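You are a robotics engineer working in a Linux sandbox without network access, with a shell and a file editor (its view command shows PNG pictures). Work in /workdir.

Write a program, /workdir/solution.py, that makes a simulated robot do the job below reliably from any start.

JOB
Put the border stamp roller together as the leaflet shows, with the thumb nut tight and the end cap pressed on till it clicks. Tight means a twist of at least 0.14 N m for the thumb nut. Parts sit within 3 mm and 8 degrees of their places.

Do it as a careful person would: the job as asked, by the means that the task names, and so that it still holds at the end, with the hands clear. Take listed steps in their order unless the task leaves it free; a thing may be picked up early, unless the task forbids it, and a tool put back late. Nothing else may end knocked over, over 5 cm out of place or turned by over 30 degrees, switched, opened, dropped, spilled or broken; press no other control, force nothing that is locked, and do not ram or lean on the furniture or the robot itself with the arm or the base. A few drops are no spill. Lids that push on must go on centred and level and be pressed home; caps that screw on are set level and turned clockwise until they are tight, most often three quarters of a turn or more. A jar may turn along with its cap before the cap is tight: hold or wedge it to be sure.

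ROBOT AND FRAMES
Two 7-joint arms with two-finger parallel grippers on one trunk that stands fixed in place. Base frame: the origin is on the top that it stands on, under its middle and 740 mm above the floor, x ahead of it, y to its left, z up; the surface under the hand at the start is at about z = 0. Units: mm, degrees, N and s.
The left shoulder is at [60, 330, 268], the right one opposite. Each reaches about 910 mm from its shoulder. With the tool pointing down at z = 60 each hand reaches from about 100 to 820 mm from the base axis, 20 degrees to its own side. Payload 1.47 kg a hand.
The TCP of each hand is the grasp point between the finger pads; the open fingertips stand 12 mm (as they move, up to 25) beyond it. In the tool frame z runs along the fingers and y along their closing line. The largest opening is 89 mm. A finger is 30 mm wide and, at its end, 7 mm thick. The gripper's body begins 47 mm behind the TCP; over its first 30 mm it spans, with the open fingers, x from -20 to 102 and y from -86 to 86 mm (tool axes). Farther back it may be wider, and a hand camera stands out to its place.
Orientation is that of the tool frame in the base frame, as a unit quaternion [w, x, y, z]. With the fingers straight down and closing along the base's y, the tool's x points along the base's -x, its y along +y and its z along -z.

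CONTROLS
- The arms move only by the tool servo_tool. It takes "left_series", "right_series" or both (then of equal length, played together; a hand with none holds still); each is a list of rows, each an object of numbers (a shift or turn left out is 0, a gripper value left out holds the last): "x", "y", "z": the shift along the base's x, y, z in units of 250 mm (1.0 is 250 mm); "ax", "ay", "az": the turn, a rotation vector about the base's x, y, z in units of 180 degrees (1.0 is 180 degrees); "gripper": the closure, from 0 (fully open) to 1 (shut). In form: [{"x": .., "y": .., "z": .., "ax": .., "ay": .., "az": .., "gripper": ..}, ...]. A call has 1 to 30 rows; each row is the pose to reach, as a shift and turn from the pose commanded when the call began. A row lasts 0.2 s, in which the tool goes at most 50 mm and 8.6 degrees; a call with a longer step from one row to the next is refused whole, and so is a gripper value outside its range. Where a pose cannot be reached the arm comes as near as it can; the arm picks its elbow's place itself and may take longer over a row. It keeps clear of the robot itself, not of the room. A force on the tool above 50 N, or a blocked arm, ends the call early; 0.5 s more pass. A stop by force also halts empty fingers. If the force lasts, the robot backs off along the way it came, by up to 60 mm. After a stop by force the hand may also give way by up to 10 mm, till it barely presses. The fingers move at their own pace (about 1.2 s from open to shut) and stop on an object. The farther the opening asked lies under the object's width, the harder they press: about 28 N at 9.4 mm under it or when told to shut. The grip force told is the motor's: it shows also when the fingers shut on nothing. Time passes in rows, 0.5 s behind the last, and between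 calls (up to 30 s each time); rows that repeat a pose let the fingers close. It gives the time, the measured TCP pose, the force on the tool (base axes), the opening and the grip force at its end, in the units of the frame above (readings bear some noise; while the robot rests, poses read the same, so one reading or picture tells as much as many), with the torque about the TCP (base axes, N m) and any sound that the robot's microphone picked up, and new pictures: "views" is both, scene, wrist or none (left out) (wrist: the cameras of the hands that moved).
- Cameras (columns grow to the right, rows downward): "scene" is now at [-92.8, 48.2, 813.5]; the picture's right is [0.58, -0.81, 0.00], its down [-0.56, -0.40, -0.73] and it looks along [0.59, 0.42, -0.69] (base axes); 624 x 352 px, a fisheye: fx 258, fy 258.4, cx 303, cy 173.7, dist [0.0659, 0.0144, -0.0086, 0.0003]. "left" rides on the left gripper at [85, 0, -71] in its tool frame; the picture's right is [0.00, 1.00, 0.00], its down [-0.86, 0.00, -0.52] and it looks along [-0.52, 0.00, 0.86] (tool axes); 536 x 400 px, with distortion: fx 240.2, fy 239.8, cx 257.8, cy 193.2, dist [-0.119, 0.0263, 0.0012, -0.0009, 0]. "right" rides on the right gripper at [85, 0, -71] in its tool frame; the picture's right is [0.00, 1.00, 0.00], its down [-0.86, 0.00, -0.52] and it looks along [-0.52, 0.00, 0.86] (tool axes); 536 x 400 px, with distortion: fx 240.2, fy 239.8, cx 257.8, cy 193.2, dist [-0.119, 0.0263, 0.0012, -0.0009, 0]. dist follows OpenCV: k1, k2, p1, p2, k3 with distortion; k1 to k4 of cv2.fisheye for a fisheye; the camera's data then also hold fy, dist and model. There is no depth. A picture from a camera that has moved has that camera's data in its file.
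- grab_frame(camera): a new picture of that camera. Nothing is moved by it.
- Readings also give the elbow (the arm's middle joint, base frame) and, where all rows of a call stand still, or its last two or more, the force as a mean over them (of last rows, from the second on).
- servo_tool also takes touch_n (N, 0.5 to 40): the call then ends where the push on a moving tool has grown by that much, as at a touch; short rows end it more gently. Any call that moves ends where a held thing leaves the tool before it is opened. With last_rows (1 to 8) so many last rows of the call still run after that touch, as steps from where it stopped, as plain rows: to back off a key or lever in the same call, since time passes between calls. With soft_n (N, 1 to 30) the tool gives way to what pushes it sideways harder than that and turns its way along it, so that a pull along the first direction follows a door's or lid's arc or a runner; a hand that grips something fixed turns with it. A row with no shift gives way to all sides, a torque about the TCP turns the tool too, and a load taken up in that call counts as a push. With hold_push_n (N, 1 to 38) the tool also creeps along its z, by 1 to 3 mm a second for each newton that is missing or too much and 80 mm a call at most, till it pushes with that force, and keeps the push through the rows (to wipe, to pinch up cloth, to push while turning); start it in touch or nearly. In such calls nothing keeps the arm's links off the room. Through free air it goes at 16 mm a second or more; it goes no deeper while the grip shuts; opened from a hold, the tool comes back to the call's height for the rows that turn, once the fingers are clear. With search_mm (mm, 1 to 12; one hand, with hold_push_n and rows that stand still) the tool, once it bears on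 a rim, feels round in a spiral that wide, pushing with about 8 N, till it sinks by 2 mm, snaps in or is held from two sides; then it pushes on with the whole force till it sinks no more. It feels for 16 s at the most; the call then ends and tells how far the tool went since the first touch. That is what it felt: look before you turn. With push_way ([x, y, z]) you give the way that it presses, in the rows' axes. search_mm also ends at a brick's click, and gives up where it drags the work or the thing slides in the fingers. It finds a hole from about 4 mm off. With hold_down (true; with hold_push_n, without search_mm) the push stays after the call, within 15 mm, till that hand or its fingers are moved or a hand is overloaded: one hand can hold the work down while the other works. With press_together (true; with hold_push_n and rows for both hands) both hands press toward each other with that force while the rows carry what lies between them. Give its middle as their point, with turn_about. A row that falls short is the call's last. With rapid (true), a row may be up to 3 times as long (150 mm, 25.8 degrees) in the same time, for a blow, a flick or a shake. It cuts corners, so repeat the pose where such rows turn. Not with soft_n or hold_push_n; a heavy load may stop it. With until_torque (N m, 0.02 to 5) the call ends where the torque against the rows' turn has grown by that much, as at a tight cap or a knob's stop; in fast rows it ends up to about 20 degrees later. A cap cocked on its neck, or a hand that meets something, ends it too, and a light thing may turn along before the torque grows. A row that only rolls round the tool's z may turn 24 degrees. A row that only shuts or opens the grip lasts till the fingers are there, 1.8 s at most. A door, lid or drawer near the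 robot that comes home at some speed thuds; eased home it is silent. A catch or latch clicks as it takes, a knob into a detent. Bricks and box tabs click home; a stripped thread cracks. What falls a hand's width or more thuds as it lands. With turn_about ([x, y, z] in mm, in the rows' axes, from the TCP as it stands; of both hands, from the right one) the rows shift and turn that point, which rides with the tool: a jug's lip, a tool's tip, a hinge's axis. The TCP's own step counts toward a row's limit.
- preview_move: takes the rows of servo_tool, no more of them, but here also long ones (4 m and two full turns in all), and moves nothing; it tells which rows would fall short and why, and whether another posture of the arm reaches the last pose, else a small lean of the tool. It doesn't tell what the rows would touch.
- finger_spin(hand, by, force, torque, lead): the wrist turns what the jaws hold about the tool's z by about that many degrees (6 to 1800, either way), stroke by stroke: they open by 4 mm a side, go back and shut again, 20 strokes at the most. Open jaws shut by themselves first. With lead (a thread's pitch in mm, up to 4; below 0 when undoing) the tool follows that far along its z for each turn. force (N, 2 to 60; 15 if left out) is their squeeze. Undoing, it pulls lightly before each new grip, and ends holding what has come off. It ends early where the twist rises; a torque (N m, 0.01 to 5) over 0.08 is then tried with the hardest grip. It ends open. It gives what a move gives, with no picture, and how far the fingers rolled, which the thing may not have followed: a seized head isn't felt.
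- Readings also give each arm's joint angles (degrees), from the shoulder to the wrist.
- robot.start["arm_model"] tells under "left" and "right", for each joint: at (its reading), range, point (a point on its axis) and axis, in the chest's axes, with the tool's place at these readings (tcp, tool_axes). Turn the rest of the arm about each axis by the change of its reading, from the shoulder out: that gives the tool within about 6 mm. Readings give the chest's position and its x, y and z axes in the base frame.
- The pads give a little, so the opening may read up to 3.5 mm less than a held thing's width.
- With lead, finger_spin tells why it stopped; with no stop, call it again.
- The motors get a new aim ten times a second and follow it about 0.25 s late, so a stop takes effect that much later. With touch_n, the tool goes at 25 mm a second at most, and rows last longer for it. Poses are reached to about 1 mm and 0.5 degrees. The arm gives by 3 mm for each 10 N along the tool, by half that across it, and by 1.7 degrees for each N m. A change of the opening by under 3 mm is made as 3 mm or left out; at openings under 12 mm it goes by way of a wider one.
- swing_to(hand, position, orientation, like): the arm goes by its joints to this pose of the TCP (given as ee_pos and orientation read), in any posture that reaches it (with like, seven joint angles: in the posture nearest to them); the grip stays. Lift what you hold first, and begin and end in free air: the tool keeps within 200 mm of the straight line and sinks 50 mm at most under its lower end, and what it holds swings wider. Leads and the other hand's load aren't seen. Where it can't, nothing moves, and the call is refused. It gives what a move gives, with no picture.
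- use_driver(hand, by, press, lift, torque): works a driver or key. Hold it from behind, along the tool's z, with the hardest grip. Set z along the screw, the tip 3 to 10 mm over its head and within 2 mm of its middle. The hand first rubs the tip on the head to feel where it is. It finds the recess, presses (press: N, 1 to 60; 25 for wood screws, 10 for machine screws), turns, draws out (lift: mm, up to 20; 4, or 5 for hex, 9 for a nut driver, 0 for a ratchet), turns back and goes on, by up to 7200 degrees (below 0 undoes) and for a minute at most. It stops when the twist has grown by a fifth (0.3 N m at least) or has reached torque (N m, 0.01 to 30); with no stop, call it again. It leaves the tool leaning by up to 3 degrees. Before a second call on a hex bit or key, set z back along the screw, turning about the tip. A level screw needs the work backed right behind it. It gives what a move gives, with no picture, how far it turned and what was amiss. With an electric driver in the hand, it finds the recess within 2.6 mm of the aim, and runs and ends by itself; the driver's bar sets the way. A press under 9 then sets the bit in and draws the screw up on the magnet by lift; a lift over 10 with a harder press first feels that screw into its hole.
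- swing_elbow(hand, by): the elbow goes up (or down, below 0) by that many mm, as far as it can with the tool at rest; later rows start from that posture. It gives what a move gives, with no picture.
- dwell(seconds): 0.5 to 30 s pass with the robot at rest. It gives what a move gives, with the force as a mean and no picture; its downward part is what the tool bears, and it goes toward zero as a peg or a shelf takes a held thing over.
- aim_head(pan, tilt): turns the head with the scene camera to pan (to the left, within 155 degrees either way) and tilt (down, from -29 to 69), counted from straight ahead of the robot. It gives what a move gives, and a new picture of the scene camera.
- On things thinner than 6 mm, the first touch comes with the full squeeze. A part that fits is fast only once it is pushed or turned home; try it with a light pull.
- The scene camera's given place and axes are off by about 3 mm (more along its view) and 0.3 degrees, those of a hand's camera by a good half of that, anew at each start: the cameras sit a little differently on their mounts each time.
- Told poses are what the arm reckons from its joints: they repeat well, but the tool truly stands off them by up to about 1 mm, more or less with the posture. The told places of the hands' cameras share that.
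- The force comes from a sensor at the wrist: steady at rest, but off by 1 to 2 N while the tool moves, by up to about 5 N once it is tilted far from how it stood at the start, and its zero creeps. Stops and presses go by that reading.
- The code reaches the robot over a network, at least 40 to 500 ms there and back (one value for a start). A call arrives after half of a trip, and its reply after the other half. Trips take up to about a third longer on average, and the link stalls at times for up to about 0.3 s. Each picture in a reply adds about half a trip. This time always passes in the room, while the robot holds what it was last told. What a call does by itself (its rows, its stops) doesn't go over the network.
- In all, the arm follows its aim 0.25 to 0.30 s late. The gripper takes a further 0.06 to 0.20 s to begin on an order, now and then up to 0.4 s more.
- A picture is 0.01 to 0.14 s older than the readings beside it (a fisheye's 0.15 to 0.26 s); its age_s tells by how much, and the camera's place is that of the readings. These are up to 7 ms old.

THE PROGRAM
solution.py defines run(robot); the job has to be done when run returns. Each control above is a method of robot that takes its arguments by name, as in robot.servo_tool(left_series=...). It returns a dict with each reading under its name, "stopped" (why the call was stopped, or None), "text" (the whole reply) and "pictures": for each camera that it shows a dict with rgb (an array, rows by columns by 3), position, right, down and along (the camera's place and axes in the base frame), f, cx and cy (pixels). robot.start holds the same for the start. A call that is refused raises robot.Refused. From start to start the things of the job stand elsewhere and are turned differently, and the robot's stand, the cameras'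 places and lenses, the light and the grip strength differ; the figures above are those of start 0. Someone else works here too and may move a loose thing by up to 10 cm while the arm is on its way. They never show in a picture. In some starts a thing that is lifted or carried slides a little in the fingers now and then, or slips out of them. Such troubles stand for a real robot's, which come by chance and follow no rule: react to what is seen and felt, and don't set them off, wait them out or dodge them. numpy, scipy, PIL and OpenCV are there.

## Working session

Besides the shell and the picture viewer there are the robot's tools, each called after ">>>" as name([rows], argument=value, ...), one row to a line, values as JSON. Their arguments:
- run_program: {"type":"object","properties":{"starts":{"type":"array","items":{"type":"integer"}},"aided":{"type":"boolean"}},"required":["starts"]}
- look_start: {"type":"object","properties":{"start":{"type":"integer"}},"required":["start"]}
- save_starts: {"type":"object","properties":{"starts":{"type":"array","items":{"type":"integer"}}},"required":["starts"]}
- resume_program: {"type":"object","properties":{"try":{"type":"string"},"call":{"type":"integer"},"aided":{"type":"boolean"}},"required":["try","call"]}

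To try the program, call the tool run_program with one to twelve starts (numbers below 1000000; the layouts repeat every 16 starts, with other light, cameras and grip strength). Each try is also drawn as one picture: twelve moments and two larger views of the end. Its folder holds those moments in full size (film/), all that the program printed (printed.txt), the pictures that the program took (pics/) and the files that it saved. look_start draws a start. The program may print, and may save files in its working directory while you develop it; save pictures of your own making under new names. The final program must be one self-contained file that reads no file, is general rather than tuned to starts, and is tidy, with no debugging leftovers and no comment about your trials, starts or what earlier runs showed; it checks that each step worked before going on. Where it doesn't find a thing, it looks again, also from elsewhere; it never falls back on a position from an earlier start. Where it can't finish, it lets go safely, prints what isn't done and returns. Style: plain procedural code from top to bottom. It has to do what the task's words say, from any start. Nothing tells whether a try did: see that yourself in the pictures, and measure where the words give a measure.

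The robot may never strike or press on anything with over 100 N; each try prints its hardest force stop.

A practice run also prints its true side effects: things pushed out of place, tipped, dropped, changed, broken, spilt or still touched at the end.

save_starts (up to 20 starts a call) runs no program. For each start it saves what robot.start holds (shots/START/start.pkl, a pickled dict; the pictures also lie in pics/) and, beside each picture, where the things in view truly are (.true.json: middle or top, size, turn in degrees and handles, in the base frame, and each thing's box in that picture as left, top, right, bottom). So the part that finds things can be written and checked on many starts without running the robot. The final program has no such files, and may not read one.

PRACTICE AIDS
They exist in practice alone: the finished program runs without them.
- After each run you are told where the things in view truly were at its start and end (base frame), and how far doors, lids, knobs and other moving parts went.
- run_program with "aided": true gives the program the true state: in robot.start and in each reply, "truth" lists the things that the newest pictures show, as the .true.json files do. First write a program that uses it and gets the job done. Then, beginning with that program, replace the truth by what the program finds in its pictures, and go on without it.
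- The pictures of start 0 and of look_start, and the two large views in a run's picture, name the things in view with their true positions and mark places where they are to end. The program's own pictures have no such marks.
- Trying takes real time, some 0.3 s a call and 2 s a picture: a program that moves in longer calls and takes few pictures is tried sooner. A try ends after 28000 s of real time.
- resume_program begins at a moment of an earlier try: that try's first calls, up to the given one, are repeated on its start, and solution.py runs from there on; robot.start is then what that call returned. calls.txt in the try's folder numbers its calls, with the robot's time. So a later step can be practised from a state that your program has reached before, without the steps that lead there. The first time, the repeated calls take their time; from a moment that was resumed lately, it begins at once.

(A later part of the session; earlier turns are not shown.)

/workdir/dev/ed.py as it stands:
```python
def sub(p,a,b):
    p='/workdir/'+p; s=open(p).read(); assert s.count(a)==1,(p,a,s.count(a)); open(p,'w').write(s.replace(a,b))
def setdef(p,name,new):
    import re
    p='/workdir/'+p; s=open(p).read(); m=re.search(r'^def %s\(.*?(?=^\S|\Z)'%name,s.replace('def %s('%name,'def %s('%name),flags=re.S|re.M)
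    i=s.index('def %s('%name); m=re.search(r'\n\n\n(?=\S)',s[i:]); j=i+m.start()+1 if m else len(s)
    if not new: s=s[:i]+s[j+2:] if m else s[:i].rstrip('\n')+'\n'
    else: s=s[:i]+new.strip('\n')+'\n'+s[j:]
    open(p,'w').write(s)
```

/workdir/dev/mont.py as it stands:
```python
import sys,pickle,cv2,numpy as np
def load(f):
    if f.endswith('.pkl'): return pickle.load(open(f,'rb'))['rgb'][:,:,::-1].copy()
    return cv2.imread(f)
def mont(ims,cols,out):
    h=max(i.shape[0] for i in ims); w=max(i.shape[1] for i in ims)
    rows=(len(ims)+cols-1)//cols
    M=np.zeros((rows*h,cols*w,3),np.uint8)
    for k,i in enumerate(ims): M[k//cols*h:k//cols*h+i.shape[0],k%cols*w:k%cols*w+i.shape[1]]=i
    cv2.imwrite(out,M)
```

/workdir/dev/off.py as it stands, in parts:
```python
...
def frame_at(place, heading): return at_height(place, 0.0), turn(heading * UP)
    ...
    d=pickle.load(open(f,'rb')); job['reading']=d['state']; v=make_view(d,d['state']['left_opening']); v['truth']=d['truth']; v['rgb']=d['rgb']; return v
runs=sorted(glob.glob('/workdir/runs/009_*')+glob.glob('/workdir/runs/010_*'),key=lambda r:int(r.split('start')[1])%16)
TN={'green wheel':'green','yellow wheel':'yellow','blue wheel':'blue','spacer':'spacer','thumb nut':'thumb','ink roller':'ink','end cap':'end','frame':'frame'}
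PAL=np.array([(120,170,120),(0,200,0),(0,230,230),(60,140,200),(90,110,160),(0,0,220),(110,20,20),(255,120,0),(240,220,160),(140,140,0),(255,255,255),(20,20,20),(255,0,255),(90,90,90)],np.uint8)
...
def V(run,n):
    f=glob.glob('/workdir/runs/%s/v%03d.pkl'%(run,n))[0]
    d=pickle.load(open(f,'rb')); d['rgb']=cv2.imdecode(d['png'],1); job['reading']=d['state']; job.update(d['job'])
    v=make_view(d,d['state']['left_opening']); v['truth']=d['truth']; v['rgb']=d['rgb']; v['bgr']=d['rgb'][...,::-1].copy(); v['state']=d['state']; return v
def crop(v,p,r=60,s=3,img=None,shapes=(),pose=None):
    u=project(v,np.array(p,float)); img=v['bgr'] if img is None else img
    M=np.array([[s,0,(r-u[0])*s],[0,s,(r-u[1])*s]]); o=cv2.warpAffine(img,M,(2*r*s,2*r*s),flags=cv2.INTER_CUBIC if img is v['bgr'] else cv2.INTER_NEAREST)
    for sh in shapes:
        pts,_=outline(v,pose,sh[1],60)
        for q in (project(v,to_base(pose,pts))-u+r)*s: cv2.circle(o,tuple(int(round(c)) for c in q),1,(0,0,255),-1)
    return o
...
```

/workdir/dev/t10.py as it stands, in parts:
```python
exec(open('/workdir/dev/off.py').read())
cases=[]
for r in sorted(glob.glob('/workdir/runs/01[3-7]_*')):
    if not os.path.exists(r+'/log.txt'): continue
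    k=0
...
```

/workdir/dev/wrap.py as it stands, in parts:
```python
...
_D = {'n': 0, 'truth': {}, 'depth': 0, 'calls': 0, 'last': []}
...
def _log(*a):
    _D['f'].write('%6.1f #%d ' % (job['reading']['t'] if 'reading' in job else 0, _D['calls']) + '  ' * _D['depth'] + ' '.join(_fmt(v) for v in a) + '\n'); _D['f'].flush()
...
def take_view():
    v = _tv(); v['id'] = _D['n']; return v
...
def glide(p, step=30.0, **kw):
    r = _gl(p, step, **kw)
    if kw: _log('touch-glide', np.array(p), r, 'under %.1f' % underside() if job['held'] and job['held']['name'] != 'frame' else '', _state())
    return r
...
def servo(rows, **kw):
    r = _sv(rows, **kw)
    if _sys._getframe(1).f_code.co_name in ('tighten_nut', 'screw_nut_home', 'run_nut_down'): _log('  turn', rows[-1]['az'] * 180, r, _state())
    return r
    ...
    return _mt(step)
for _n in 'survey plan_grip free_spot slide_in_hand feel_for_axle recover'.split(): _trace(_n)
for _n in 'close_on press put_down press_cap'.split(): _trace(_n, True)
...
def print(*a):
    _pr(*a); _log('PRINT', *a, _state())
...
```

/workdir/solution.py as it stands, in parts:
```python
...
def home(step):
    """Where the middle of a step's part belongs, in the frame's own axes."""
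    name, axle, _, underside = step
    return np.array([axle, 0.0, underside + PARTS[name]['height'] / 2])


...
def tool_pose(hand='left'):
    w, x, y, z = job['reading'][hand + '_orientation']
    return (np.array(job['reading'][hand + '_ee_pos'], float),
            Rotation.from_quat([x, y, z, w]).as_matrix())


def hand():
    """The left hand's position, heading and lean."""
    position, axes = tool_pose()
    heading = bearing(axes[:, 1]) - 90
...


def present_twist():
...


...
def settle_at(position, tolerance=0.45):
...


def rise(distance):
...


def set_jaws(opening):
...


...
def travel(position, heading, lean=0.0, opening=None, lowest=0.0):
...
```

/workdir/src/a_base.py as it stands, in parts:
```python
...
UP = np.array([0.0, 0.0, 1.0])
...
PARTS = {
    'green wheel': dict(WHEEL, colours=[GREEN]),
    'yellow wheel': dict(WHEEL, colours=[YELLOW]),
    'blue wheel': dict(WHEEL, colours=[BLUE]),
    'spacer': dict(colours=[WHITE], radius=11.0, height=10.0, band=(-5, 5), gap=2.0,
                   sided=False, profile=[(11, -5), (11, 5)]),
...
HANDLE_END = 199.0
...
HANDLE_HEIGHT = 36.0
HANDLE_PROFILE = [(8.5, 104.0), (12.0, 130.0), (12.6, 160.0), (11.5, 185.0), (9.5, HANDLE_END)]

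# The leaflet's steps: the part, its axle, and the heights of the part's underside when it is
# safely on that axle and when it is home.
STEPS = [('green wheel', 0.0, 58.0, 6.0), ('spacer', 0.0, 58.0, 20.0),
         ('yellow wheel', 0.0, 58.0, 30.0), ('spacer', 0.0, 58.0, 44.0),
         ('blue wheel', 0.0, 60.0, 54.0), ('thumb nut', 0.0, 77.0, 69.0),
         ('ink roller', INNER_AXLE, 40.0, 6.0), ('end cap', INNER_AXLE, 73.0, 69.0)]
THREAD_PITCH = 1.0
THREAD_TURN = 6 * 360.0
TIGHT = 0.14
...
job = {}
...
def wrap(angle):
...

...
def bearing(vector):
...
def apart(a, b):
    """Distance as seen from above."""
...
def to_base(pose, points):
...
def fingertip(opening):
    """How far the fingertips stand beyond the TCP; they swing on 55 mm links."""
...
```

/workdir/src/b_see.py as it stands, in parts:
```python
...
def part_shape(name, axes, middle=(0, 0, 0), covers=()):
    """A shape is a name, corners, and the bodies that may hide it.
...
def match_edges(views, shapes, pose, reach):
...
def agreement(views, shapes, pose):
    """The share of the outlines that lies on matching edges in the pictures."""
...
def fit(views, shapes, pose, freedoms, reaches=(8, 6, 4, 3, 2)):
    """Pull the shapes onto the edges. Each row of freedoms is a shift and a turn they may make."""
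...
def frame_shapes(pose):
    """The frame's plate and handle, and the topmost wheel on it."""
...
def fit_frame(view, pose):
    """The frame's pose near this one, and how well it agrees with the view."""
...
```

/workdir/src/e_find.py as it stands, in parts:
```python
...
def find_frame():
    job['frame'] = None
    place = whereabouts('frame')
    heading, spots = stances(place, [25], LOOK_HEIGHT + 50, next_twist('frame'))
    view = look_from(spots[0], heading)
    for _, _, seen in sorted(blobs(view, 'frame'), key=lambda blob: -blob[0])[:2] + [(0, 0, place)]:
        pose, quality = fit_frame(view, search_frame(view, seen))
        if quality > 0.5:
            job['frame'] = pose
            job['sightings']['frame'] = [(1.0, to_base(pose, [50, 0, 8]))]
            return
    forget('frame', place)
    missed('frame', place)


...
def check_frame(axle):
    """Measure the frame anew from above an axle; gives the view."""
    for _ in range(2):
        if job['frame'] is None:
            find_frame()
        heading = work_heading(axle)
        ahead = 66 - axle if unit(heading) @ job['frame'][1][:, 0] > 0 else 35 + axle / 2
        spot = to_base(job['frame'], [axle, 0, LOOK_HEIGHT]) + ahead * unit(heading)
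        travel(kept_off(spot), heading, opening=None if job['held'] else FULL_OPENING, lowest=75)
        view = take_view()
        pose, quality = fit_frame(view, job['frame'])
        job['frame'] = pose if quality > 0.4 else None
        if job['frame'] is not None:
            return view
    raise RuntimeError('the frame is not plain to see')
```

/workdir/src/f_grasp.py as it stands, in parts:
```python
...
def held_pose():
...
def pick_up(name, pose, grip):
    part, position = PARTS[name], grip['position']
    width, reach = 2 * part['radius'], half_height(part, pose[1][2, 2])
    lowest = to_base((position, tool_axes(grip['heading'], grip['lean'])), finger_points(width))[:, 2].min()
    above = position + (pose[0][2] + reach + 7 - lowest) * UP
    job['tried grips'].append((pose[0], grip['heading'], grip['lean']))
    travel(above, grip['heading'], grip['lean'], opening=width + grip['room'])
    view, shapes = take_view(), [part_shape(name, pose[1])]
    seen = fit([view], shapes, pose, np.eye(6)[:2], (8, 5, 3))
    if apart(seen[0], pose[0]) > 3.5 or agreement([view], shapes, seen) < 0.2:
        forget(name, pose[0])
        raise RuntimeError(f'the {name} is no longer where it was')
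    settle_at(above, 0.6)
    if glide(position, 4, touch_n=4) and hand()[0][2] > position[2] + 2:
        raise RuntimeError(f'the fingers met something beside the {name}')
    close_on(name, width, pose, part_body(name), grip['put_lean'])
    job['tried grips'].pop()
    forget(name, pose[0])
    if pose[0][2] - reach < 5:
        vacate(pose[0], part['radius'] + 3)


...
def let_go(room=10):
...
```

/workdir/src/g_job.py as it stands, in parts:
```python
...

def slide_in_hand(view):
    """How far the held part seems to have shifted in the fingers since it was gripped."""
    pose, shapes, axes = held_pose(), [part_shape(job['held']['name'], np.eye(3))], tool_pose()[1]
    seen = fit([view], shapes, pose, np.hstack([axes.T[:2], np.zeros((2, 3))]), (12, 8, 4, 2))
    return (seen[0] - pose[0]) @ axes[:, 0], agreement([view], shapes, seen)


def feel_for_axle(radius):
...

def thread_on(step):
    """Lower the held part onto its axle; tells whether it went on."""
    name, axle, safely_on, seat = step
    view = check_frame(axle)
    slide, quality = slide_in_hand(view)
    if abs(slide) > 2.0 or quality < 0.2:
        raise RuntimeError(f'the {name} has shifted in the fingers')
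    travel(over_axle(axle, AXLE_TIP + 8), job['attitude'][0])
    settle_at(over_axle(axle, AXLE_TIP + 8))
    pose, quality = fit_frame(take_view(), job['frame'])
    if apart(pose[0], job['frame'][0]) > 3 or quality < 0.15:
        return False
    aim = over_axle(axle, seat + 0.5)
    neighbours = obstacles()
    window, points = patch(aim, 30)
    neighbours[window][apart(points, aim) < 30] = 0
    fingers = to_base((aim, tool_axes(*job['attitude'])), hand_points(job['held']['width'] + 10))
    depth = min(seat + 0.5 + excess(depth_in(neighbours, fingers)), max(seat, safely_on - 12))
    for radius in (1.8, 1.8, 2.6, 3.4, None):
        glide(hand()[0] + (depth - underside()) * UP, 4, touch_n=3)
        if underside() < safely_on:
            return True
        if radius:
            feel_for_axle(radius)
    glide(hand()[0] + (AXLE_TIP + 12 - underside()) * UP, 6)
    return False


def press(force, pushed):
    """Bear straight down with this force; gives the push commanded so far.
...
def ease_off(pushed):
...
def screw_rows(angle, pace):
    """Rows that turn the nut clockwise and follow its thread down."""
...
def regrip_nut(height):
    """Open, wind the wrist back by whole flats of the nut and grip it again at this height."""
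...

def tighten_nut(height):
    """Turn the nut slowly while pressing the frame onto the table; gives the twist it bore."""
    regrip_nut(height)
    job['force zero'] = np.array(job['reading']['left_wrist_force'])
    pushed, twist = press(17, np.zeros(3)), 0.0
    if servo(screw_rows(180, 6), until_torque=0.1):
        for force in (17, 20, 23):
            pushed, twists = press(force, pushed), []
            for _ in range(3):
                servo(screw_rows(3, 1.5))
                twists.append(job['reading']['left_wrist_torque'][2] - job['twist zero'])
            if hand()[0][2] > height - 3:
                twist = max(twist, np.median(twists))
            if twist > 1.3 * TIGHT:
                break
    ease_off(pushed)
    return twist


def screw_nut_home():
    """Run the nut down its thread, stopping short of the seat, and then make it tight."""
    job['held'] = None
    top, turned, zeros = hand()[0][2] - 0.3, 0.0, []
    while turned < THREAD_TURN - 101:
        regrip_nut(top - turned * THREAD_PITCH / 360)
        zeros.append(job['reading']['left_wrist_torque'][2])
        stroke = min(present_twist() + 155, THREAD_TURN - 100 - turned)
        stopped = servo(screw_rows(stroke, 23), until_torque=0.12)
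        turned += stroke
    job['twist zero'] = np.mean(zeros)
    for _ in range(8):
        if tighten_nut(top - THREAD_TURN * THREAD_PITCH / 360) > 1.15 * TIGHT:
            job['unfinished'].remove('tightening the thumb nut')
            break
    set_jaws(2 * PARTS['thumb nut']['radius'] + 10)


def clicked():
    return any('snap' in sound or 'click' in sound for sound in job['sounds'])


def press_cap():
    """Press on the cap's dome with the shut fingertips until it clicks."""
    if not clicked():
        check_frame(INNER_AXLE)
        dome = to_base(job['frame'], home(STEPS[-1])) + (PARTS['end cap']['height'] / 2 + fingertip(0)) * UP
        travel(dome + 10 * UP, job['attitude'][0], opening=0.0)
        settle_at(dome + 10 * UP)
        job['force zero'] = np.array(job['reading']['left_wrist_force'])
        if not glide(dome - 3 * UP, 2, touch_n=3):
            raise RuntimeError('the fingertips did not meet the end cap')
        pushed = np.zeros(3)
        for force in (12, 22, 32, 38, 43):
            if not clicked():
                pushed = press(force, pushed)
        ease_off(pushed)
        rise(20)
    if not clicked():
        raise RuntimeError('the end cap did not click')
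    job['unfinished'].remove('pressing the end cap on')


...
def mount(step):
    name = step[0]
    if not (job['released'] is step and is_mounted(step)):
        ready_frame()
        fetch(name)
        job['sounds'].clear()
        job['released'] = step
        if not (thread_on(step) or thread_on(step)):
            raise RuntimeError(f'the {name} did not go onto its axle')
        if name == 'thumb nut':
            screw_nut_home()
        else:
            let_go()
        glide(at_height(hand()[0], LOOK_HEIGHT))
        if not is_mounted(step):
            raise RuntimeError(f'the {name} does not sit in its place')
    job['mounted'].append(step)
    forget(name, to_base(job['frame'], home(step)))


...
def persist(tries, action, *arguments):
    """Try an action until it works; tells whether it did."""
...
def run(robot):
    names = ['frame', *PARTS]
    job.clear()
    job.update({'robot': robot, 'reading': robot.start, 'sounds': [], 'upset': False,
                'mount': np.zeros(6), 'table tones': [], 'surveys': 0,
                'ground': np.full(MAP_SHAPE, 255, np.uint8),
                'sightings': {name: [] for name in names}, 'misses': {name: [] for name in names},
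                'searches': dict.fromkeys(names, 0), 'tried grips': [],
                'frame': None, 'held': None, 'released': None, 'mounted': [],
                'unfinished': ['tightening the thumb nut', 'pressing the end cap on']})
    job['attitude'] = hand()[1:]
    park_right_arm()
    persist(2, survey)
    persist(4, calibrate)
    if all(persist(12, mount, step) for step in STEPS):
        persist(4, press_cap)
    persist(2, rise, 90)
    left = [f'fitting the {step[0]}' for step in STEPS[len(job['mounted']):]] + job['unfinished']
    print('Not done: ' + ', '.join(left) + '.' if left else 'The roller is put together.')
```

```bash
cd /workdir && cat > /tmp/e3.py <<'EOF'
exec(open('dev/ed.py').read())
sub('src/a_base.py',"[(8.5, 104.0), (12.0, 130.0), (12.6, 160.0), (11.5, 185.0), (9.5, HANDLE_END)]","[(8.0, 104), (11.5, 130), (12.3, 160), (11.9, 185), (10.3, 194)]")
EOF
python3 /tmp/e3.py; cd dev; cat > t11.py <<'EOF'
exec(open('/workdir/dev/off.py').read())
for r in sorted(glob.glob('/workdir/runs/'+sys.argv[1])):
    k=0
    for l in open(r+'/log.txt'):
        m=re.search(r'fit_frame \(V(\d+) \(\[(\S+) (\S+) \S+ R<x(\S+) .*-> \(\(\[(\S+) (\S+) \S+ R<x(\S+) t\S+ (\S+)\)(.*)',l)
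        if not m: continue
        k+=1
        if k>int(sys.argv[2]): break
        v=V(os.path.basename(r),int(m[1])); p,q=fit_frame(v,frame_at((float(m[2]),float(m[3])),float(m[4])))
        ag=['%.2f/%d'%(agreement([v],[s],p),match_edges([v],[s],p,3)[0]['visible'].sum()) if match_edges([v],[s],p,3) else '-' for s in frame_shapes(p)]
        print(os.path.basename(r)[4:],m[1],len(job['mounted']),(job['held'] or {}).get('name','')[:5],'old',m[5],m[6],m[7],m[8],'new',p[0][:2].round(1),'%.1f q%.2f'%(bearing(p[1][:,0]),q),' '.join(ag),m[9][m[9].find('y'):])
EOF
python3 t11.py '017_*' 45 | cut -c1-170
```

```text
start1 16 0  old 296.9 26.1 115.9 0.78 new [296.9  26.1] 115.9 q0.90 0.86/109 0.99/49 y-64 t0ax[298.0 27.0] 
start1 20 0 green old 296.8 26.7 116.0 0.85 new [296.8  26.7] 116.0 q0.92 0.92/110 1.00/9 y-64 t0ax[298.0 27.0] 
start1 21 0 green old 296.8 26.1 115.9 0.50 new [296.8  26.1] 116.0 q0.97 0.97/60 0.96/39 y-64 t0ax[298.0 27.0] 
start1 22 1  old 296.3 26.9 115.6 0.61 new [296.3  26.9] 115.7 q0.95 0.96/57 1.00/44 0.92/60 y-64 t0ax[297.0 27.0] 
start1 26 1 space old 296.1 26.9 115.7 0.61 new [296.1  26.9] 115.7 q0.94 0.96/57 1.00/28 0.89/60 y-64 t0ax[297.0 27.0] 
start1 28 2  old 296.0 27.0 115.6 0.59 new [296.  27.] 115.6 q0.93 0.96/58 1.00/44 0.86/60 y-64 t0ax[297.0 27.0] 
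start1 32 1 space old 296.2 27.0 115.7 0.60 new [296.2  27. ] 115.7 q0.94 0.96/58 1.00/28 0.89/60 y-64 t0ax[297.0 27.0] 
start1 34 2  old 295.9 27.1 115.6 0.60 new [295.9  27. ] 115.7 q0.94 0.97/57 1.00/44 0.87/60 y-64 t0ax[297.0 27.0] 
start1 38 1 space old 296.1 27.0 115.7 0.59 new [296.2  27. ] 115.7 q0.94 0.96/57 1.00/27 0.89/60 y-64 t0ax[297.0 27.0] 
start1 40 2  old 296.1 27.2 115.7 0.58 new [296.2  27.1] 115.7 q0.93 0.95/57 1.00/44 0.86/60 y-64 t0ax[297.0 27.0] 
start1 44 1 space old 295.9 27.1 115.6 0.59 new [296.   27.1] 115.7 q0.94 0.97/58 1.00/28 0.87/60 y-64 t0ax[297.0 27.0] 
start1 46 2  old 296.1 27.1 115.7 0.60 new [296.1  27. ] 115.7 q0.94 0.96/57 1.00/44 0.87/60 y-64 t0ax[297.0 27.0] 
start1 50 1 space old 295.8 26.9 115.6 0.60 new [295.8  27. ] 115.7 q0.93 0.96/57 1.00/30 0.87/60 y-64 t0ax[297.0 27.0] 
start1 52 2  old 296.0 27.0 115.6 0.59 new [296.1  27. ] 115.7 q0.94 0.95/58 1.00/44 0.88/60 y-64 t0ax[297.0 27.0] 
start1 56 1 space old 296.0 27.0 115.6 0.60 new [296.1  27. ] 115.7 q0.94 0.95/57 1.00/28 0.89/60 y-64 t0ax[297.0 27.0] 
start1 58 2  old 296.0 27.0 115.6 0.60 new [296.  27.] 115.7 q0.94 0.96/57 1.00/44 0.87/60 y-64 t0ax[297.0 27.0] 
start1 62 1 space old 295.9 27.1 115.6 0.59 new [295.9  27. ] 115.7 q0.93 0.96/57 1.00/28 0.87/60 y-64 t0ax[297.0 27.0] 
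start1 64 2  old 296.1 27.0 115.7 0.61 new [296.  27.] 115.7 q0.95 0.96/57 1.00/44 0.91/60 y-64 t0ax[297.0 27.0] 
start1 68 1 space old 296.3 26.9 115.7 0.59 new [296.3  26.8] 115.7 q0.93 0.96/58 1.00/28 0.88/60 y-64 t0ax[297.0 27.0] 
start1 70 2  old 296.1 27.0 115.7 0.60 new [296.2  27. ] 115.7 q0.93 0.95/57 0.99/44 0.87/60 y-64 t0ax[297.0 27.0] 
start1 74 1 space old 296.1 27.0 115.7 0.61 new [296.1  27. ] 115.7 q0.94 0.96/58 1.00/30 0.91/60 y-64 t0ax[297.0 27.0] 
start1 76 2  old 296.1 26.9 115.7 0.60 new [296.2  26.8] 115.7 q0.94 0.95/57 1.00/44 0.88/60 y-64 t0ax[297.0 27.0] 
start1 80 1 space old 296.1 27.1 115.7 0.59 new [296.1  27.1] 115.7 q0.92 0.95/57 0.99/27 0.85/60 y-64 t0ax[297.0 27.0] 
start1 82 2  old 296.0 26.9 115.6 0.59 new [296.   26.9] 115.7 q0.93 0.96/57 1.00/44 0.85/60 y-64 t0ax[297.0 27.0] 
start1 86 1 space old 296.1 27.1 115.7 0.60 new [296.1  27.1] 115.7 q0.93 0.96/58 0.96/28 0.88/60 y-64 t0ax[297.0 27.0] 
start1 88 2  old 296.0 27.0 115.7 0.60 new [296.   27.1] 115.7 q0.93 0.94/57 1.00/44 0.88/60 y-64 t0ax[297.0 27.0] 
start1 92 1 space old 296.1 27.0 115.7 0.61 new [296.1  27. ] 115.7 q0.94 0.96/57 1.00/27 0.90/60 y-64 t0ax[297.0 27.0] 
start13 27 0  old 319.9 520.0 143.9 0.90 new [320. 520.] 144.1 q0.98 0.98/110 0.99/46 y-36 t0ax[321.0 520.7] 
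start13 31 0 green old 320.0 520.2 144.0 0.89 new [320.  520.2] 144.1 q0.97 0.97/110 0.97/9 y-36 t0ax[321.0 520.7] 
start13 32 0 green old 319.6 520.4 143.8 0.51 new [319.7 520.4] 144.1 q0.97 0.95/60 1.00/39 y-36 t0ax[321.0 520.7] 
start13 33 1  old 319.7 520.6 144.0 0.58 new [319.7 520.7] 144.1 q0.92 0.96/57 0.99/44 0.83/60 y-36 t0ax[321.0 520.7] 
start13 37 1 space old 319.7 520.7 144.1 0.58 new [319.8 520.8] 144.2 q0.91 0.95/57 1.00/26 0.84/60 y-36 t0ax[321.0 520.7] 
start13 38 1 space old 319.7 520.8 144.7 0.37 new [319.7 520.6] 144.3 q0.85 0.91/12 1.00/39 0.75/60 y-36 t0ax[321.0 520.7] 
start13 39 2  old 319.4 519.9 143.8 0.57 new [319.4 519.8] 143.8 q0.91 0.96/57 1.00/44 0.81/60 y-36 t0ax[321.0 520.7] 
start13 43 2 yello old 319.6 519.9 143.8 0.58 new [319.6 519.9] 143.8 q0.89 0.95/57 1.00/8 0.82/60 y-36 t0ax[321.0 520.7] 
start13 44 2 yello old 319.4 520.0 143.9 0.27 new [319.4 520.1] 143.9 q0.90 1.00/2 1.00/40 0.81/48 y-36 t0ax[321.0 520.7] 
start13 45 3  old 319.1 519.9 143.6 0.53 new [319.1 519.9] 143.7 q0.90 0.95/49 0.99/44 0.80/60 y-36 t0ax[321.0 520.7] 
start13 49 3 space old 319.1 520.0 143.7 0.51 new [319.1 520. ] 143.7 q0.87 0.96/49 0.99/26 0.74/60 y-36 t0ax[321.0 520.7] 
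start13 50 3 space old 319.5 519.6 139.9 0.27 new [319.5 519.6] 143.7 q0.87 0.00/0 1.00/40 0.83/50 y-36 t0ax[321.0 520.7] 
start13 51 4  old 319.1 520.3 144.2 0.52 new [319.1 520.3] 144.2 q0.89 0.95/49 1.00/44 0.76/60 y-36 t0ax[320.0 519.7] 
start13 55 4 blue  old 318.7 520.1 144.2 0.49 new [318.7 520.1] 144.2 q0.80 0.95/49 0.91/8 0.66/60 y-36 t0ax[320.0 519.7] 
start13 56 4 blue  old 318.9 519.8 147.0 0.17 new [319.  519.8] 144.2 q0.91 - 1.00/36 0.83/37 y-36 t0ax[320.0 519.7] 
start13 57 5  old 317.4 519.1 143.5 0.47 new [317.4 519.1] 143.5 q0.90 0.95/37 0.99/44 0.82/60 y-37 t0ax[318.1 518.4] 
start13 66 5 thumb old 317.4 519.3 143.5 0.46 new [317.4 519.2] 143.5 q0.87 0.94/36 0.97/21 0.80/60 y-37 t0ax[318.1 518.4] 
start13 67 5 thumb old 317.4 519.4 147.2 0.19 new [317.4 519.4] 143.5 q0.98 - 0.99/40 0.96/34 y-37 t0ax[318.1 518.4] 
start13 68 6  old 320.5 520.9 152.1 0.28 new [320.5 520.9] 152.2 q0.34 0.09/39 0.00/44 0.76/60 y-49 t0ax[321.4 520.8] 
start13 69 6  old 320.3 520.7 131.4 0.54 new [320.4 520.6] 131.4 q0.93 0.96/49 0.99/47 0.85/60 y-49 t0ax[321.4 520.8] 
start13 70 6  old 320.6 521.0 131.4 0.49 new [320.6 521. ] 131.5 q0.93 0.94/38 0.99/44 0.89/60 y-49 t0ax[321.4 520.8] 
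start13 77 6 ink r old 320.7 520.9 131.4 0.50 new [320.7 520.9] 131.4 q0.88 0.96/43 - 0.82/60 y-49 t0ax[321.4 520.8] 
start13 78 6 ink r old 320.6 520.9 131.4 0.41 new [320.7 520.9] 131.4 q0.89 0.99/22 - 0.85/60 y-49 t0ax[321.4 520.8] 
start13 79 7  old 319.3 521.4 130.3 0.33 new [319.3 521.4] 130.5 q0.90 0.71/13 0.99/44 0.87/52 y-50 t0ax[320.2 520.8] 
start13 80 7  old 319.3 521.1 130.3 0.46 new [319.3 521.2] 130.5 q0.90 0.84/35 0.98/47 0.86/52 y-50 t0ax[320.2 520.8] 
start13 80 7  old 319.3 521.1 130.2 0.46 new [319.3 521.2] 130.5 q0.90 0.85/35 0.98/47 0.86/52 y-50 t0ax[320.2 520.8] 
start13 82 7  old 319.3 521.1 130.1 0.34 new [319.3 521.2] 130.4 q0.90 0.76/12 0.99/44 0.86/52 y-50 t0ax[320.2 520.8] 
start13 91 7  old 319.3 520.8 130.3 0.51 new [319.3 520.9] 130.4 q0.92 0.91/42 0.98/48 0.86/55 y-50 t0ax[320.2 520.8] 
start13 92 7  old 319.1 521.2 130.2 0.35 new [319.1 521.3] 130.5 q0.91 0.78/14 0.99/44 0.87/52 y-50 t0ax[320.2 520.8] 
start13 96 6 ink r old 318.8 520.4 130.2 0.49 new [318.8 520.4] 130.2 q0.87 0.94/41 - 0.81/60 y-50 t0ax[320.2 519.8] 
start13 97 6 ink r old 319.0 520.5 130.1 0.41 new [319.  520.6] 130.1 q0.87 0.99/21 - 0.82/60 y-50 t0ax[320.2 519.8] 
start13 98 7  old 317.8 520.5 128.8 0.35 new [317.7 520.6] 129.2 q0.91 0.83/14 0.98/44 0.86/52 y-51 t0ax[319.0 519.8] 
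start13 99 7  old 317.7 520.4 129.0 0.47 new [317.7 520.5] 129.2 q0.91 0.90/37 0.99/47 0.84/53 y-51 t0ax[319.0 519.8] 
start13 99 7  old 317.7 520.3 129.0 0.48 new [317.7 520.5] 129.2 q0.91 0.90/37 0.99/47 0.85/53 y-51 t0ax[319.0 519.8] 
start13 101 7  old 317.6 520.6 129.0 0.31 new [317.7 520.7] 129.2 q0.89 0.87/10 0.97/44 0.82/52 y-51 t0ax[319.0 519.8] 
start13 110 7  old 318.4 519.0 129.3 0.48 new [318.3 519. ] 129.1 q0.88 0.86/54 0.92/54 0.87/45 y-51 t0ax[319.0 519.8] 
start13 110 7  old 318.4 519.0 129.2 0.48 new [318.3 519. ] 129.1 q0.88 0.86/54 0.92/54 0.87/45 y-51 t0ax[319.0 519.8] 
start13 114 6 ink r old 318.1 520.1 129.0 0.50 new [318.1 520.1] 129.0 q0.88 0.94/42 - 0.83/60 y-51 t0ax[319.0 519.8] 
start13 115 6 ink r old 318.1 520.2 129.0 0.40 new [318.1 520.2] 129.0 q0.87 1.00/21 - 0.83/60 y-51 t0ax[319.0 519.8] 
start13 116 7  old 317.1 519.5 127.9 0.35 new [317.1 519.5] 128.2 q0.91 0.77/14 1.00/44 0.87/52 y-52 t0ax[318.8 519.9] 
start13 125 7  old 565.4 -104.0 -83.0 0.01 new [590.9 -80.9] -93.7 q0.16 0.00/33 0.46/46 0.00/51  
start13 127 7  old 317.3 519.6 127.9 0.35 new [317.3 519.7] 128.2 q0.95 0.99/8 1.00/44 0.91/52 y-52 t0ax[318.8 519.9] 
start13 136 7  old 605.4 -199.1 80.6 0.04 new [ 604.6 -195.4] 77.9 q0.06 0.07/42 0.08/48 0.00/35  
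start13 136 7  old 586.7 -370.7 73.7 0.03 new [ 585.  -379.9] 75.8 q0.04 0.03/52 0.06/42 0.00/0  
start13 136 7  old 632.9 -367.6 96.9 0.02 new [ 641.2 -372.5] 90.5 q0.09 0.00/52 0.26/35 0.00/0  
start3 13 0  old 179.6 182.7 55.2 0.79 new [179.6 182.7] 55.0 q0.89 0.85/110 1.00/48 y-125 t0ax[180.0 182.1] 
start3 14 0  old 313.0 165.5 100.1 0.90 new [313.  165.5] 100.2 q0.99 0.98/110 1.00/47 y-80 t0ax[312.5 165.4] 
start3 18 0 green old 312.9 165.5 100.0 0.90 new [313.  165.5] 100.1 q0.98 0.98/110 1.00/8 y-80 t0ax[312.5 165.4] 
start3 19 0 green old 312.9 166.0 100.5 0.49 new [312.9 166. ] 100.1 q0.98 0.97/61 1.00/34 y-80 t0ax[312.5 165.4] 
start3 20 1  old 313.4 165.1 100.0 0.60 new [313.6 165.1] 100.3 q0.94 0.95/58 1.00/44 0.90/60 y-80 t0ax[313.5 164.4] 
start3 24 1 space old 313.2 165.1 100.0 0.62 new [313.4 165.1] 100.2 q0.95 0.96/57 0.99/27 0.92/60 y-80 t0ax[313.5 164.4] 
start3 26 2  old 313.8 165.3 100.1 0.61 new [313.9 165.3] 100.3 q0.95 0.95/58 1.00/44 0.91/60 y-80 t0ax[313.5 164.4] 
start3 30 1 space old 313.6 164.9 100.1 0.62 new [313.7 165. ] 100.2 q0.95 0.95/58 0.99/27 0.93/60 y-80 t0ax[313.5 164.4] 
start3 32 2  old 313.6 164.7 100.1 0.61 new [313.7 164.7] 100.3 q0.95 0.96/58 1.00/44 0.90/60 y-80 t0ax[313.5 164.4] 
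start3 36 1 space old 313.4 165.0 100.1 0.61 new [313.6 165. ] 100.3 q0.94 0.96/58 0.99/26 0.91/60 y-80 t0ax[313.5 164.4] 
start3 38 2  old 313.6 165.0 100.1 0.62 new [313.7 165.1] 100.2 q0.96 0.96/57 1.00/44 0.92/60 y-80 t0ax[313.5 164.4] 
start3 42 1 space old 313.3 164.9 100.1 0.62 new [313.4 164.9] 100.3 q0.95 0.96/57 0.99/27 0.91/60 y-80 t0ax[313.5 164.4] 
start3 44 2  old 313.7 165.0 100.2 0.62 new [313.7 165. ] 100.3 q0.96 0.96/57 1.00/44 0.92/60 y-80 t0ax[313.5 164.4] 
start3 48 1 space old 313.5 165.0 100.1 0.62 new [313.6 165.1] 100.2 q0.95 0.96/57 1.00/29 0.92/60 y-80 t0ax[313.5 164.4] 
start3 50 2  old 313.7 165.0 100.1 0.62 new [313.8 165.1] 100.3 q0.95 0.97/57 1.00/44 0.90/60 y-80 t0ax[313.5 164.4] 
start3 54 1 space old 313.5 164.9 100.1 0.62 new [313.7 165. ] 100.2 q0.95 0.96/58 1.00/27 0.93/60 y-80 t0ax[313.5 164.4] 
start3 56 2  old 313.7 164.8 100.0 0.63 new [313.8 164.9] 100.3 q0.96 0.96/57 1.00/44 0.93/60 y-80 t0ax[313.5 164.4] 
start3 60 1 space old 313.3 165.0 100.1 0.61 new [313.4 165.1] 100.3 q0.94 0.95/58 0.99/27 0.91/60 y-80 t0ax[313.5 164.4] 
start3 62 2  old 313.4 164.8 100.1 0.62 new [313.6 164.8] 100.3 q0.95 0.96/58 1.00/44 0.91/60 y-80 t0ax[313.5 164.4] 
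start3 67 2  old 313.7 164.9 100.2 0.61 new [313.8 164.9] 100.3 q0.95 0.96/57 1.00/44 0.90/60 y-80 t0ax[313.5 164.4] 
start3 71 1 space old 313.7 165.0 100.1 0.61 new [313.8 165. ] 100.2 q0.94 0.96/57 1.00/27 0.90/60 y-80 t0ax[313.5 164.4] 
start3 73 2  old 313.6 165.0 100.1 0.62 new [313.7 165. ] 100.2 q0.96 0.96/57 1.00/44 0.93/60 y-80 t0ax[313.5 164.4] 
start3 77 1 space old 313.4 164.7 100.2 0.62 new [313.4 164.7] 100.3 q0.95 0.96/57 1.00/27 0.92/60 y-80 t0ax[313.5 164.4] 
start3 79 2  old 313.3 164.7 100.1 0.61 new [313.4 164.7] 100.2 q0.96 0.96/57 1.00/44 0.92/60 y-80 t0ax[313.5 164.4] 
start3 83 1 space old 313.7 165.0 100.1 0.63 new [313.8 165.1] 100.3 q0.94 0.96/57 0.92/29 0.93/60 y-80 t0ax[313.5 164.4] 
start3 85 2  old 313.5 165.0 100.1 0.60 new [313.6 165. ] 100.3 q0.94 0.95/57 1.00/44 0.90/60 y-80 t0ax[313.5 164.4] 
start3 89 1 space old 313.6 164.9 100.1 0.61 new [313.7 165. ] 100.3 q0.95 0.98/58 0.99/27 0.91/60 y-80 t0ax[313.5 164.4] 
start6 12 0  old 118.4 -43.3 -4.3 0.85 new [118.5 -43.2] -4.4 q0.98 0.98/102 1.00/39 y176 t0ax[118.2 -44.8] 
```

```bash
cd /workdir && grep -h "no longer" -B3 runs/01[67]_*/log.txt | grep -c "no longer"; grep -l "no longer" runs/01[67]_*/log.txt | while read f; do grep -B3 "no longer" $f | grep "fit_part" | cut -c1-150 | sed "s|^|${f:5:12} |" | head -3; done
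```

```text
6
017_start13/  954.3 #896 fit_part ((V201 V202) ink roller [288.1 548.4 64.2])  -> (([287.6 548.9 36.7] R<x-5.1 t0@0>) 0.63)  T[289, 549, 37] y-179 t0 
017_start3/l  286.5 #310 fit_part ((V63 V64) spacer [370.8 251.0 7.2])  -> (([370.9 251.1 5.0] R<x1.0 t0@0>) 0.88)  T[256, 109, 15] y175 t0 T[371, 251, 5] y-156 t0
```

```bash
cd /workdir/dev && cat > t12.py <<'EOF'
exec(open('/workdir/dev/off.py').read())
res={}; ims=[]
for r in sorted(glob.glob('/workdir/runs/'+sys.argv[1])):
    if not os.path.exists(r+'/log.txt'): continue
    seen_={}
    for l in open(r+'/log.txt'):
        m=re.search(r'fit_part \(\(V(\d+) V(\d+)\) ([a-z ]+) \[.*-> \(\(\[(\S+) (\S+) (\S+)\] R<x\S+ t0@',l)
        if not m: continue
        name=m[3]; seen_[name]=seen_.get(name,0)+1
        if seen_[name]>(8 if name=='spacer' else 2): continue
        try: v=V(os.path.basename(r),int(m[2])+1)
        except IndexError: continue
        pose=(np.array([float(m[i]) for i in (4,5,6)]),np.eye(3))
        if apart(v['state']['left_ee_pos'],pose[0])>25 or v['state']['left_opening']>80 or job['held']: continue
        sh=[part_shape(name,pose[1])]; s=fit([v],sh,pose,np.eye(6)[:2],(8,5,3)); q=agreement([v],sh,s)
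        res.setdefault(name,[]).append('%s:%.1f/%.2f'%(r.split('start')[1],apart(s[0],pose[0]),q))
        if q<0.5 and len(ims)<12: ims+=[crop(v,pose[0],r=65,s=2,shapes=sh,pose=s),crop(v,pose[0],r=65,s=2,img=PAL[v['colours']])]
for k,x in res.items(): print(k,' '.join(x))
mont(ims,6,'/tmp/m.png')
EOF
python3 t12.py '01[3-7]_*' | cut -c1-900
```

```text
spacer 3:0.6/0.67 1:0.1/0.79 1:0.1/0.98 1:0.6/0.99 1:0.0/0.97 1:0.3/0.95 1:0.3/0.97 1:0.2/0.95 1:0.2/0.97 13:0.2/0.74 13:0.3/0.69 3:0.6/0.65 3:0.5/0.70 3:0.7/0.70 3:0.9/0.69 3:0.8/0.69 3:0.5/0.76 3:0.6/0.68 3:0.0/0.00
yellow wheel 13:0.2/0.89
blue wheel 13:0.4/0.76
thumb nut 13:0.1/0.64 13:0.2/0.72
ink roller 13:0.2/0.98 13:0.2/0.99
green wheel 3:0.3/0.94
```

View /tmp/m.png

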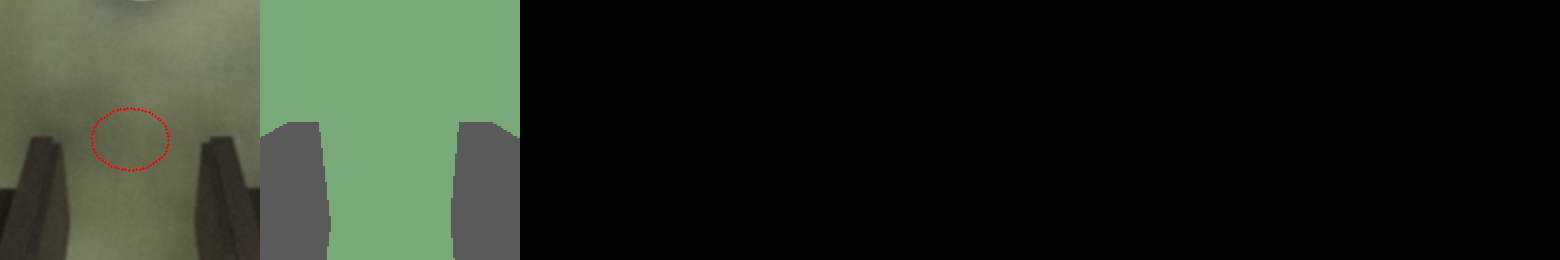

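```bash
cd /workdir && cat > /tmp/e4.py <<'EOF'
exec(open('dev/ed.py').read())
G='src/g_job.py'
sub('src/a_base.py',"('thumb nut', 0.0, 77.0, 69.0)","('thumb nut', 0.0, 77.0, 75.0)")
sub('src/a_base.py',"# safely on that axle and when it is home.","# safely on that axle and when it has come to rest there.")
sub('src/a_base.py',"THREAD_PITCH = 1.0\n","THREAD_START = 75.0\nTHREAD_PITCH = 1.0\n")
sub('src/e_find.py',"if quality > 0.5:","if quality > 0.6:")
sub('src/e_find.py',"pose if quality > 0.4 else None","pose if quality > 0.6 else None")
sub('src/f_grasp.py',"""    job['tried grips'].append((pose[0], grip['heading'], grip['lean']))
""","""    confirmed = any(apart(place, pose[0]) < 2 for place, _, _ in job['tried grips'])
    job['tried grips'].append((pose[0], grip['heading'], grip['lean']))
""")
sub('src/f_grasp.py',"if apart(seen[0], pose[0]) > 3.5 or agreement([view], shapes, seen) < 0.2:","if not confirmed and (apart(seen[0], pose[0]) > 3.5 or agreement([view], shapes, seen) < 0.2):")
setdef(G,'slide_in_hand','''
def slide_in_hand(view):
    """How far the held part is plainly seen to have shifted in the fingers since it was gripped."""
    pose, shapes, axes = held_pose(), [part_shape(job['held']['name'], np.eye(3))], tool_pose()[1]
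    seen = fit([view], shapes, pose, np.hstack([axes.T[:2], np.zeros((2, 3))]), (12, 8, 4, 2))
    return abs((seen[0] - pose[0]) @ axes[:, 0]) * (agreement([view], shapes, seen) > 0.55)
''')
sub(G,"""    view = check_frame(axle)
    slide, quality = slide_in_hand(view)
    if abs(slide) > 2.0 or quality < 0.2:
""","""    if slide_in_hand(check_frame(axle)) > 2.0:
""")
sub(G,"> 3 or quality < 0.15:","> 3 or quality < 0.4:")
setdef(G,'tighten_nut','''
def nut_grip(turned):
    """The hand's height for gripping the nut when it has been turned this far."""
    nut = PARTS['thumb nut']
    return THREAD_START - turned * THREAD_PITCH / 360 + nut['gap'] + fingertip(2 * nut['radius'])


def run_nut_down():
    """Spin the nut down its thread, stopping short of the seat, where the frame would turn along."""
    while job['nut turned'] < THREAD_TURN - 101:
        regrip_nut(nut_grip(job['nut turned']))
        job['idle twists'].append(job['reading']['left_wrist_torque'][2])
        start = present_twist()
        stroke = min(start + 155, THREAD_TURN - 100 - job['nut turned'])
        stopped = servo(screw_rows(stroke, 23), until_torque=0.12)
        job['nut turned'] += start - present_twist() if stopped else stroke
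        if stopped:
            return


def tighten_nut():
    """Turn the nut slowly while pressing the frame onto the table; gives the twist it bore."""
    height = nut_grip(min(job['nut turned'] + 90, THREAD_TURN))
    regrip_nut(height)
    job['force zero'] = np.array(job['reading']['left_wrist_force'])
    start, pushed, twists = present_twist(), press(17, np.zeros(3)), [0.0, 0.0]
    if servo(screw_rows(180, 6), until_torque=0.1):
        pushed = np.zeros(3)
        for force in np.linspace(19, 23, 8):
            pushed = press(force, pushed)
            servo(screw_rows(2.5, 1.25))
            twist = job['reading']['left_wrist_torque'][2] - np.mean(job['idle twists'])
            twists.append(twist if hand()[0][2] > height - 4 else 0.0)
            if min(twists[-2:]) > 1.3 * TIGHT:
                break
    job['nut turned'] += start - present_twist()
    ease_off(pushed)
    return min(twists[-2:])
''')
setdef(G,'screw_nut_home','''
def screw_nut_home():
    opening = 2 * PARTS['thumb nut']['radius'] + 9
    check_frame(0.0)
    grip = to_base(job['frame'], [0, 0, nut_grip(min(job['nut turned'], THREAD_TURN))])
    travel(grip + 22 * UP, job['attitude'][0], opening=opening)
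    settle_at(grip + 22 * UP)
    if not frame_in_place() or glide(grip, 4, touch_n=4):
        raise RuntimeError('the fingers did not get round the thumb nut')
    settle_at(grip)
    for _ in range(6):
        run_nut_down()
        twist = tighten_nut()
        if twist > 1.15 * TIGHT:
            break
    set_jaws(opening)
    rise(30)
    if twist <= 1.15 * TIGHT or job['nut turned'] < THREAD_TURN - 540:
        raise RuntimeError('the thumb nut is not tight on its seat')
    print(f'The thumb nut bore a twist of {twist:.2f} N m.')
''')
sub(G,"""    pose, quality = fit_frame(take_view(), job['frame'])
    if apart(pose[0], job['frame'][0]) > 3 or quality < 0.4:
        return False
""","""    if not frame_in_place():
        return False
""")
sub(G,'''def thread_on(''','''def frame_in_place():
    pose, quality = fit_frame(take_view(), job['frame'])
    return apart(pose[0], job['frame'][0]) < 3 and quality > 0.4


def thread_on(''')
sub(G,"""    job['unfinished'].remove('pressing the end cap on')
""","")
sub(G,"if not glide(dome - 3 * UP, 2, touch_n=3):","if not (frame_in_place() and glide(dome - 3 * UP, 2, touch_n=3)):")
sub(G,"""        if name == 'thumb nut':
            screw_nut_home()
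        else:
            let_go()
""","""        let_go()
""")
sub(G,"""                'frame': None, 'held': None, 'released': None, 'mounted': [],
                'unfinished': ['tightening the thumb nut', 'pressing the end cap on']})
""","""                'frame': None, 'held': None, 'released': None, 'mounted': [],
                'nut turned': 0.0, 'idle twists': []})
""")
sub(G,"""    if all(persist(12, mount, step) for step in STEPS):
        persist(4, press_cap)
    persist(2, rise, 90)
    left = [f'fitting the {step[0]}' for step in STEPS[len(job['mounted']):]] + job['unfinished']
    print('Not done: ' + ', '.join(left) + '.' if left else 'The roller is put together.')
""","""    tasks = [(f'fitting the {step[0]}', 12, mount, step) for step in STEPS]
    tasks.insert(6, ('tightening the thumb nut', 4, screw_nut_home))
    tasks.append(('pressing the end cap on', 4, press_cap))
    while tasks and persist(*tasks[0][1:]):
        tasks.pop(0)
    persist(2, rise, 90)
    print('Not done: ' + ', '.join(task[0] for task in tasks) + '.' if tasks
          else 'The roller is put together.')
""")
sub('dev/wrap.py',"""for _n in 'survey""","""def _saving(name):
    g = globals()[name]
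    def f():
        _pk.dump({k: v for k, v in job.items() if k not in ('robot', 'reading')}, open('job%d.pkl' % _D['calls'], 'wb')); _log('===', name)
        return g()
    globals()[name] = f
_saving('screw_nut_home'); _saving('press_cap')
for _n in 'survey""")
EOF
python3 /tmp/e4.py; sed -i "s/12, mount, step/6, mount, step/" src/g_job.py; dev/mk.sh wrap; python3 -m pyflakes solution.py 2>/dev/null | head
```

```text
1558 solution.py
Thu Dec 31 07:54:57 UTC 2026
```

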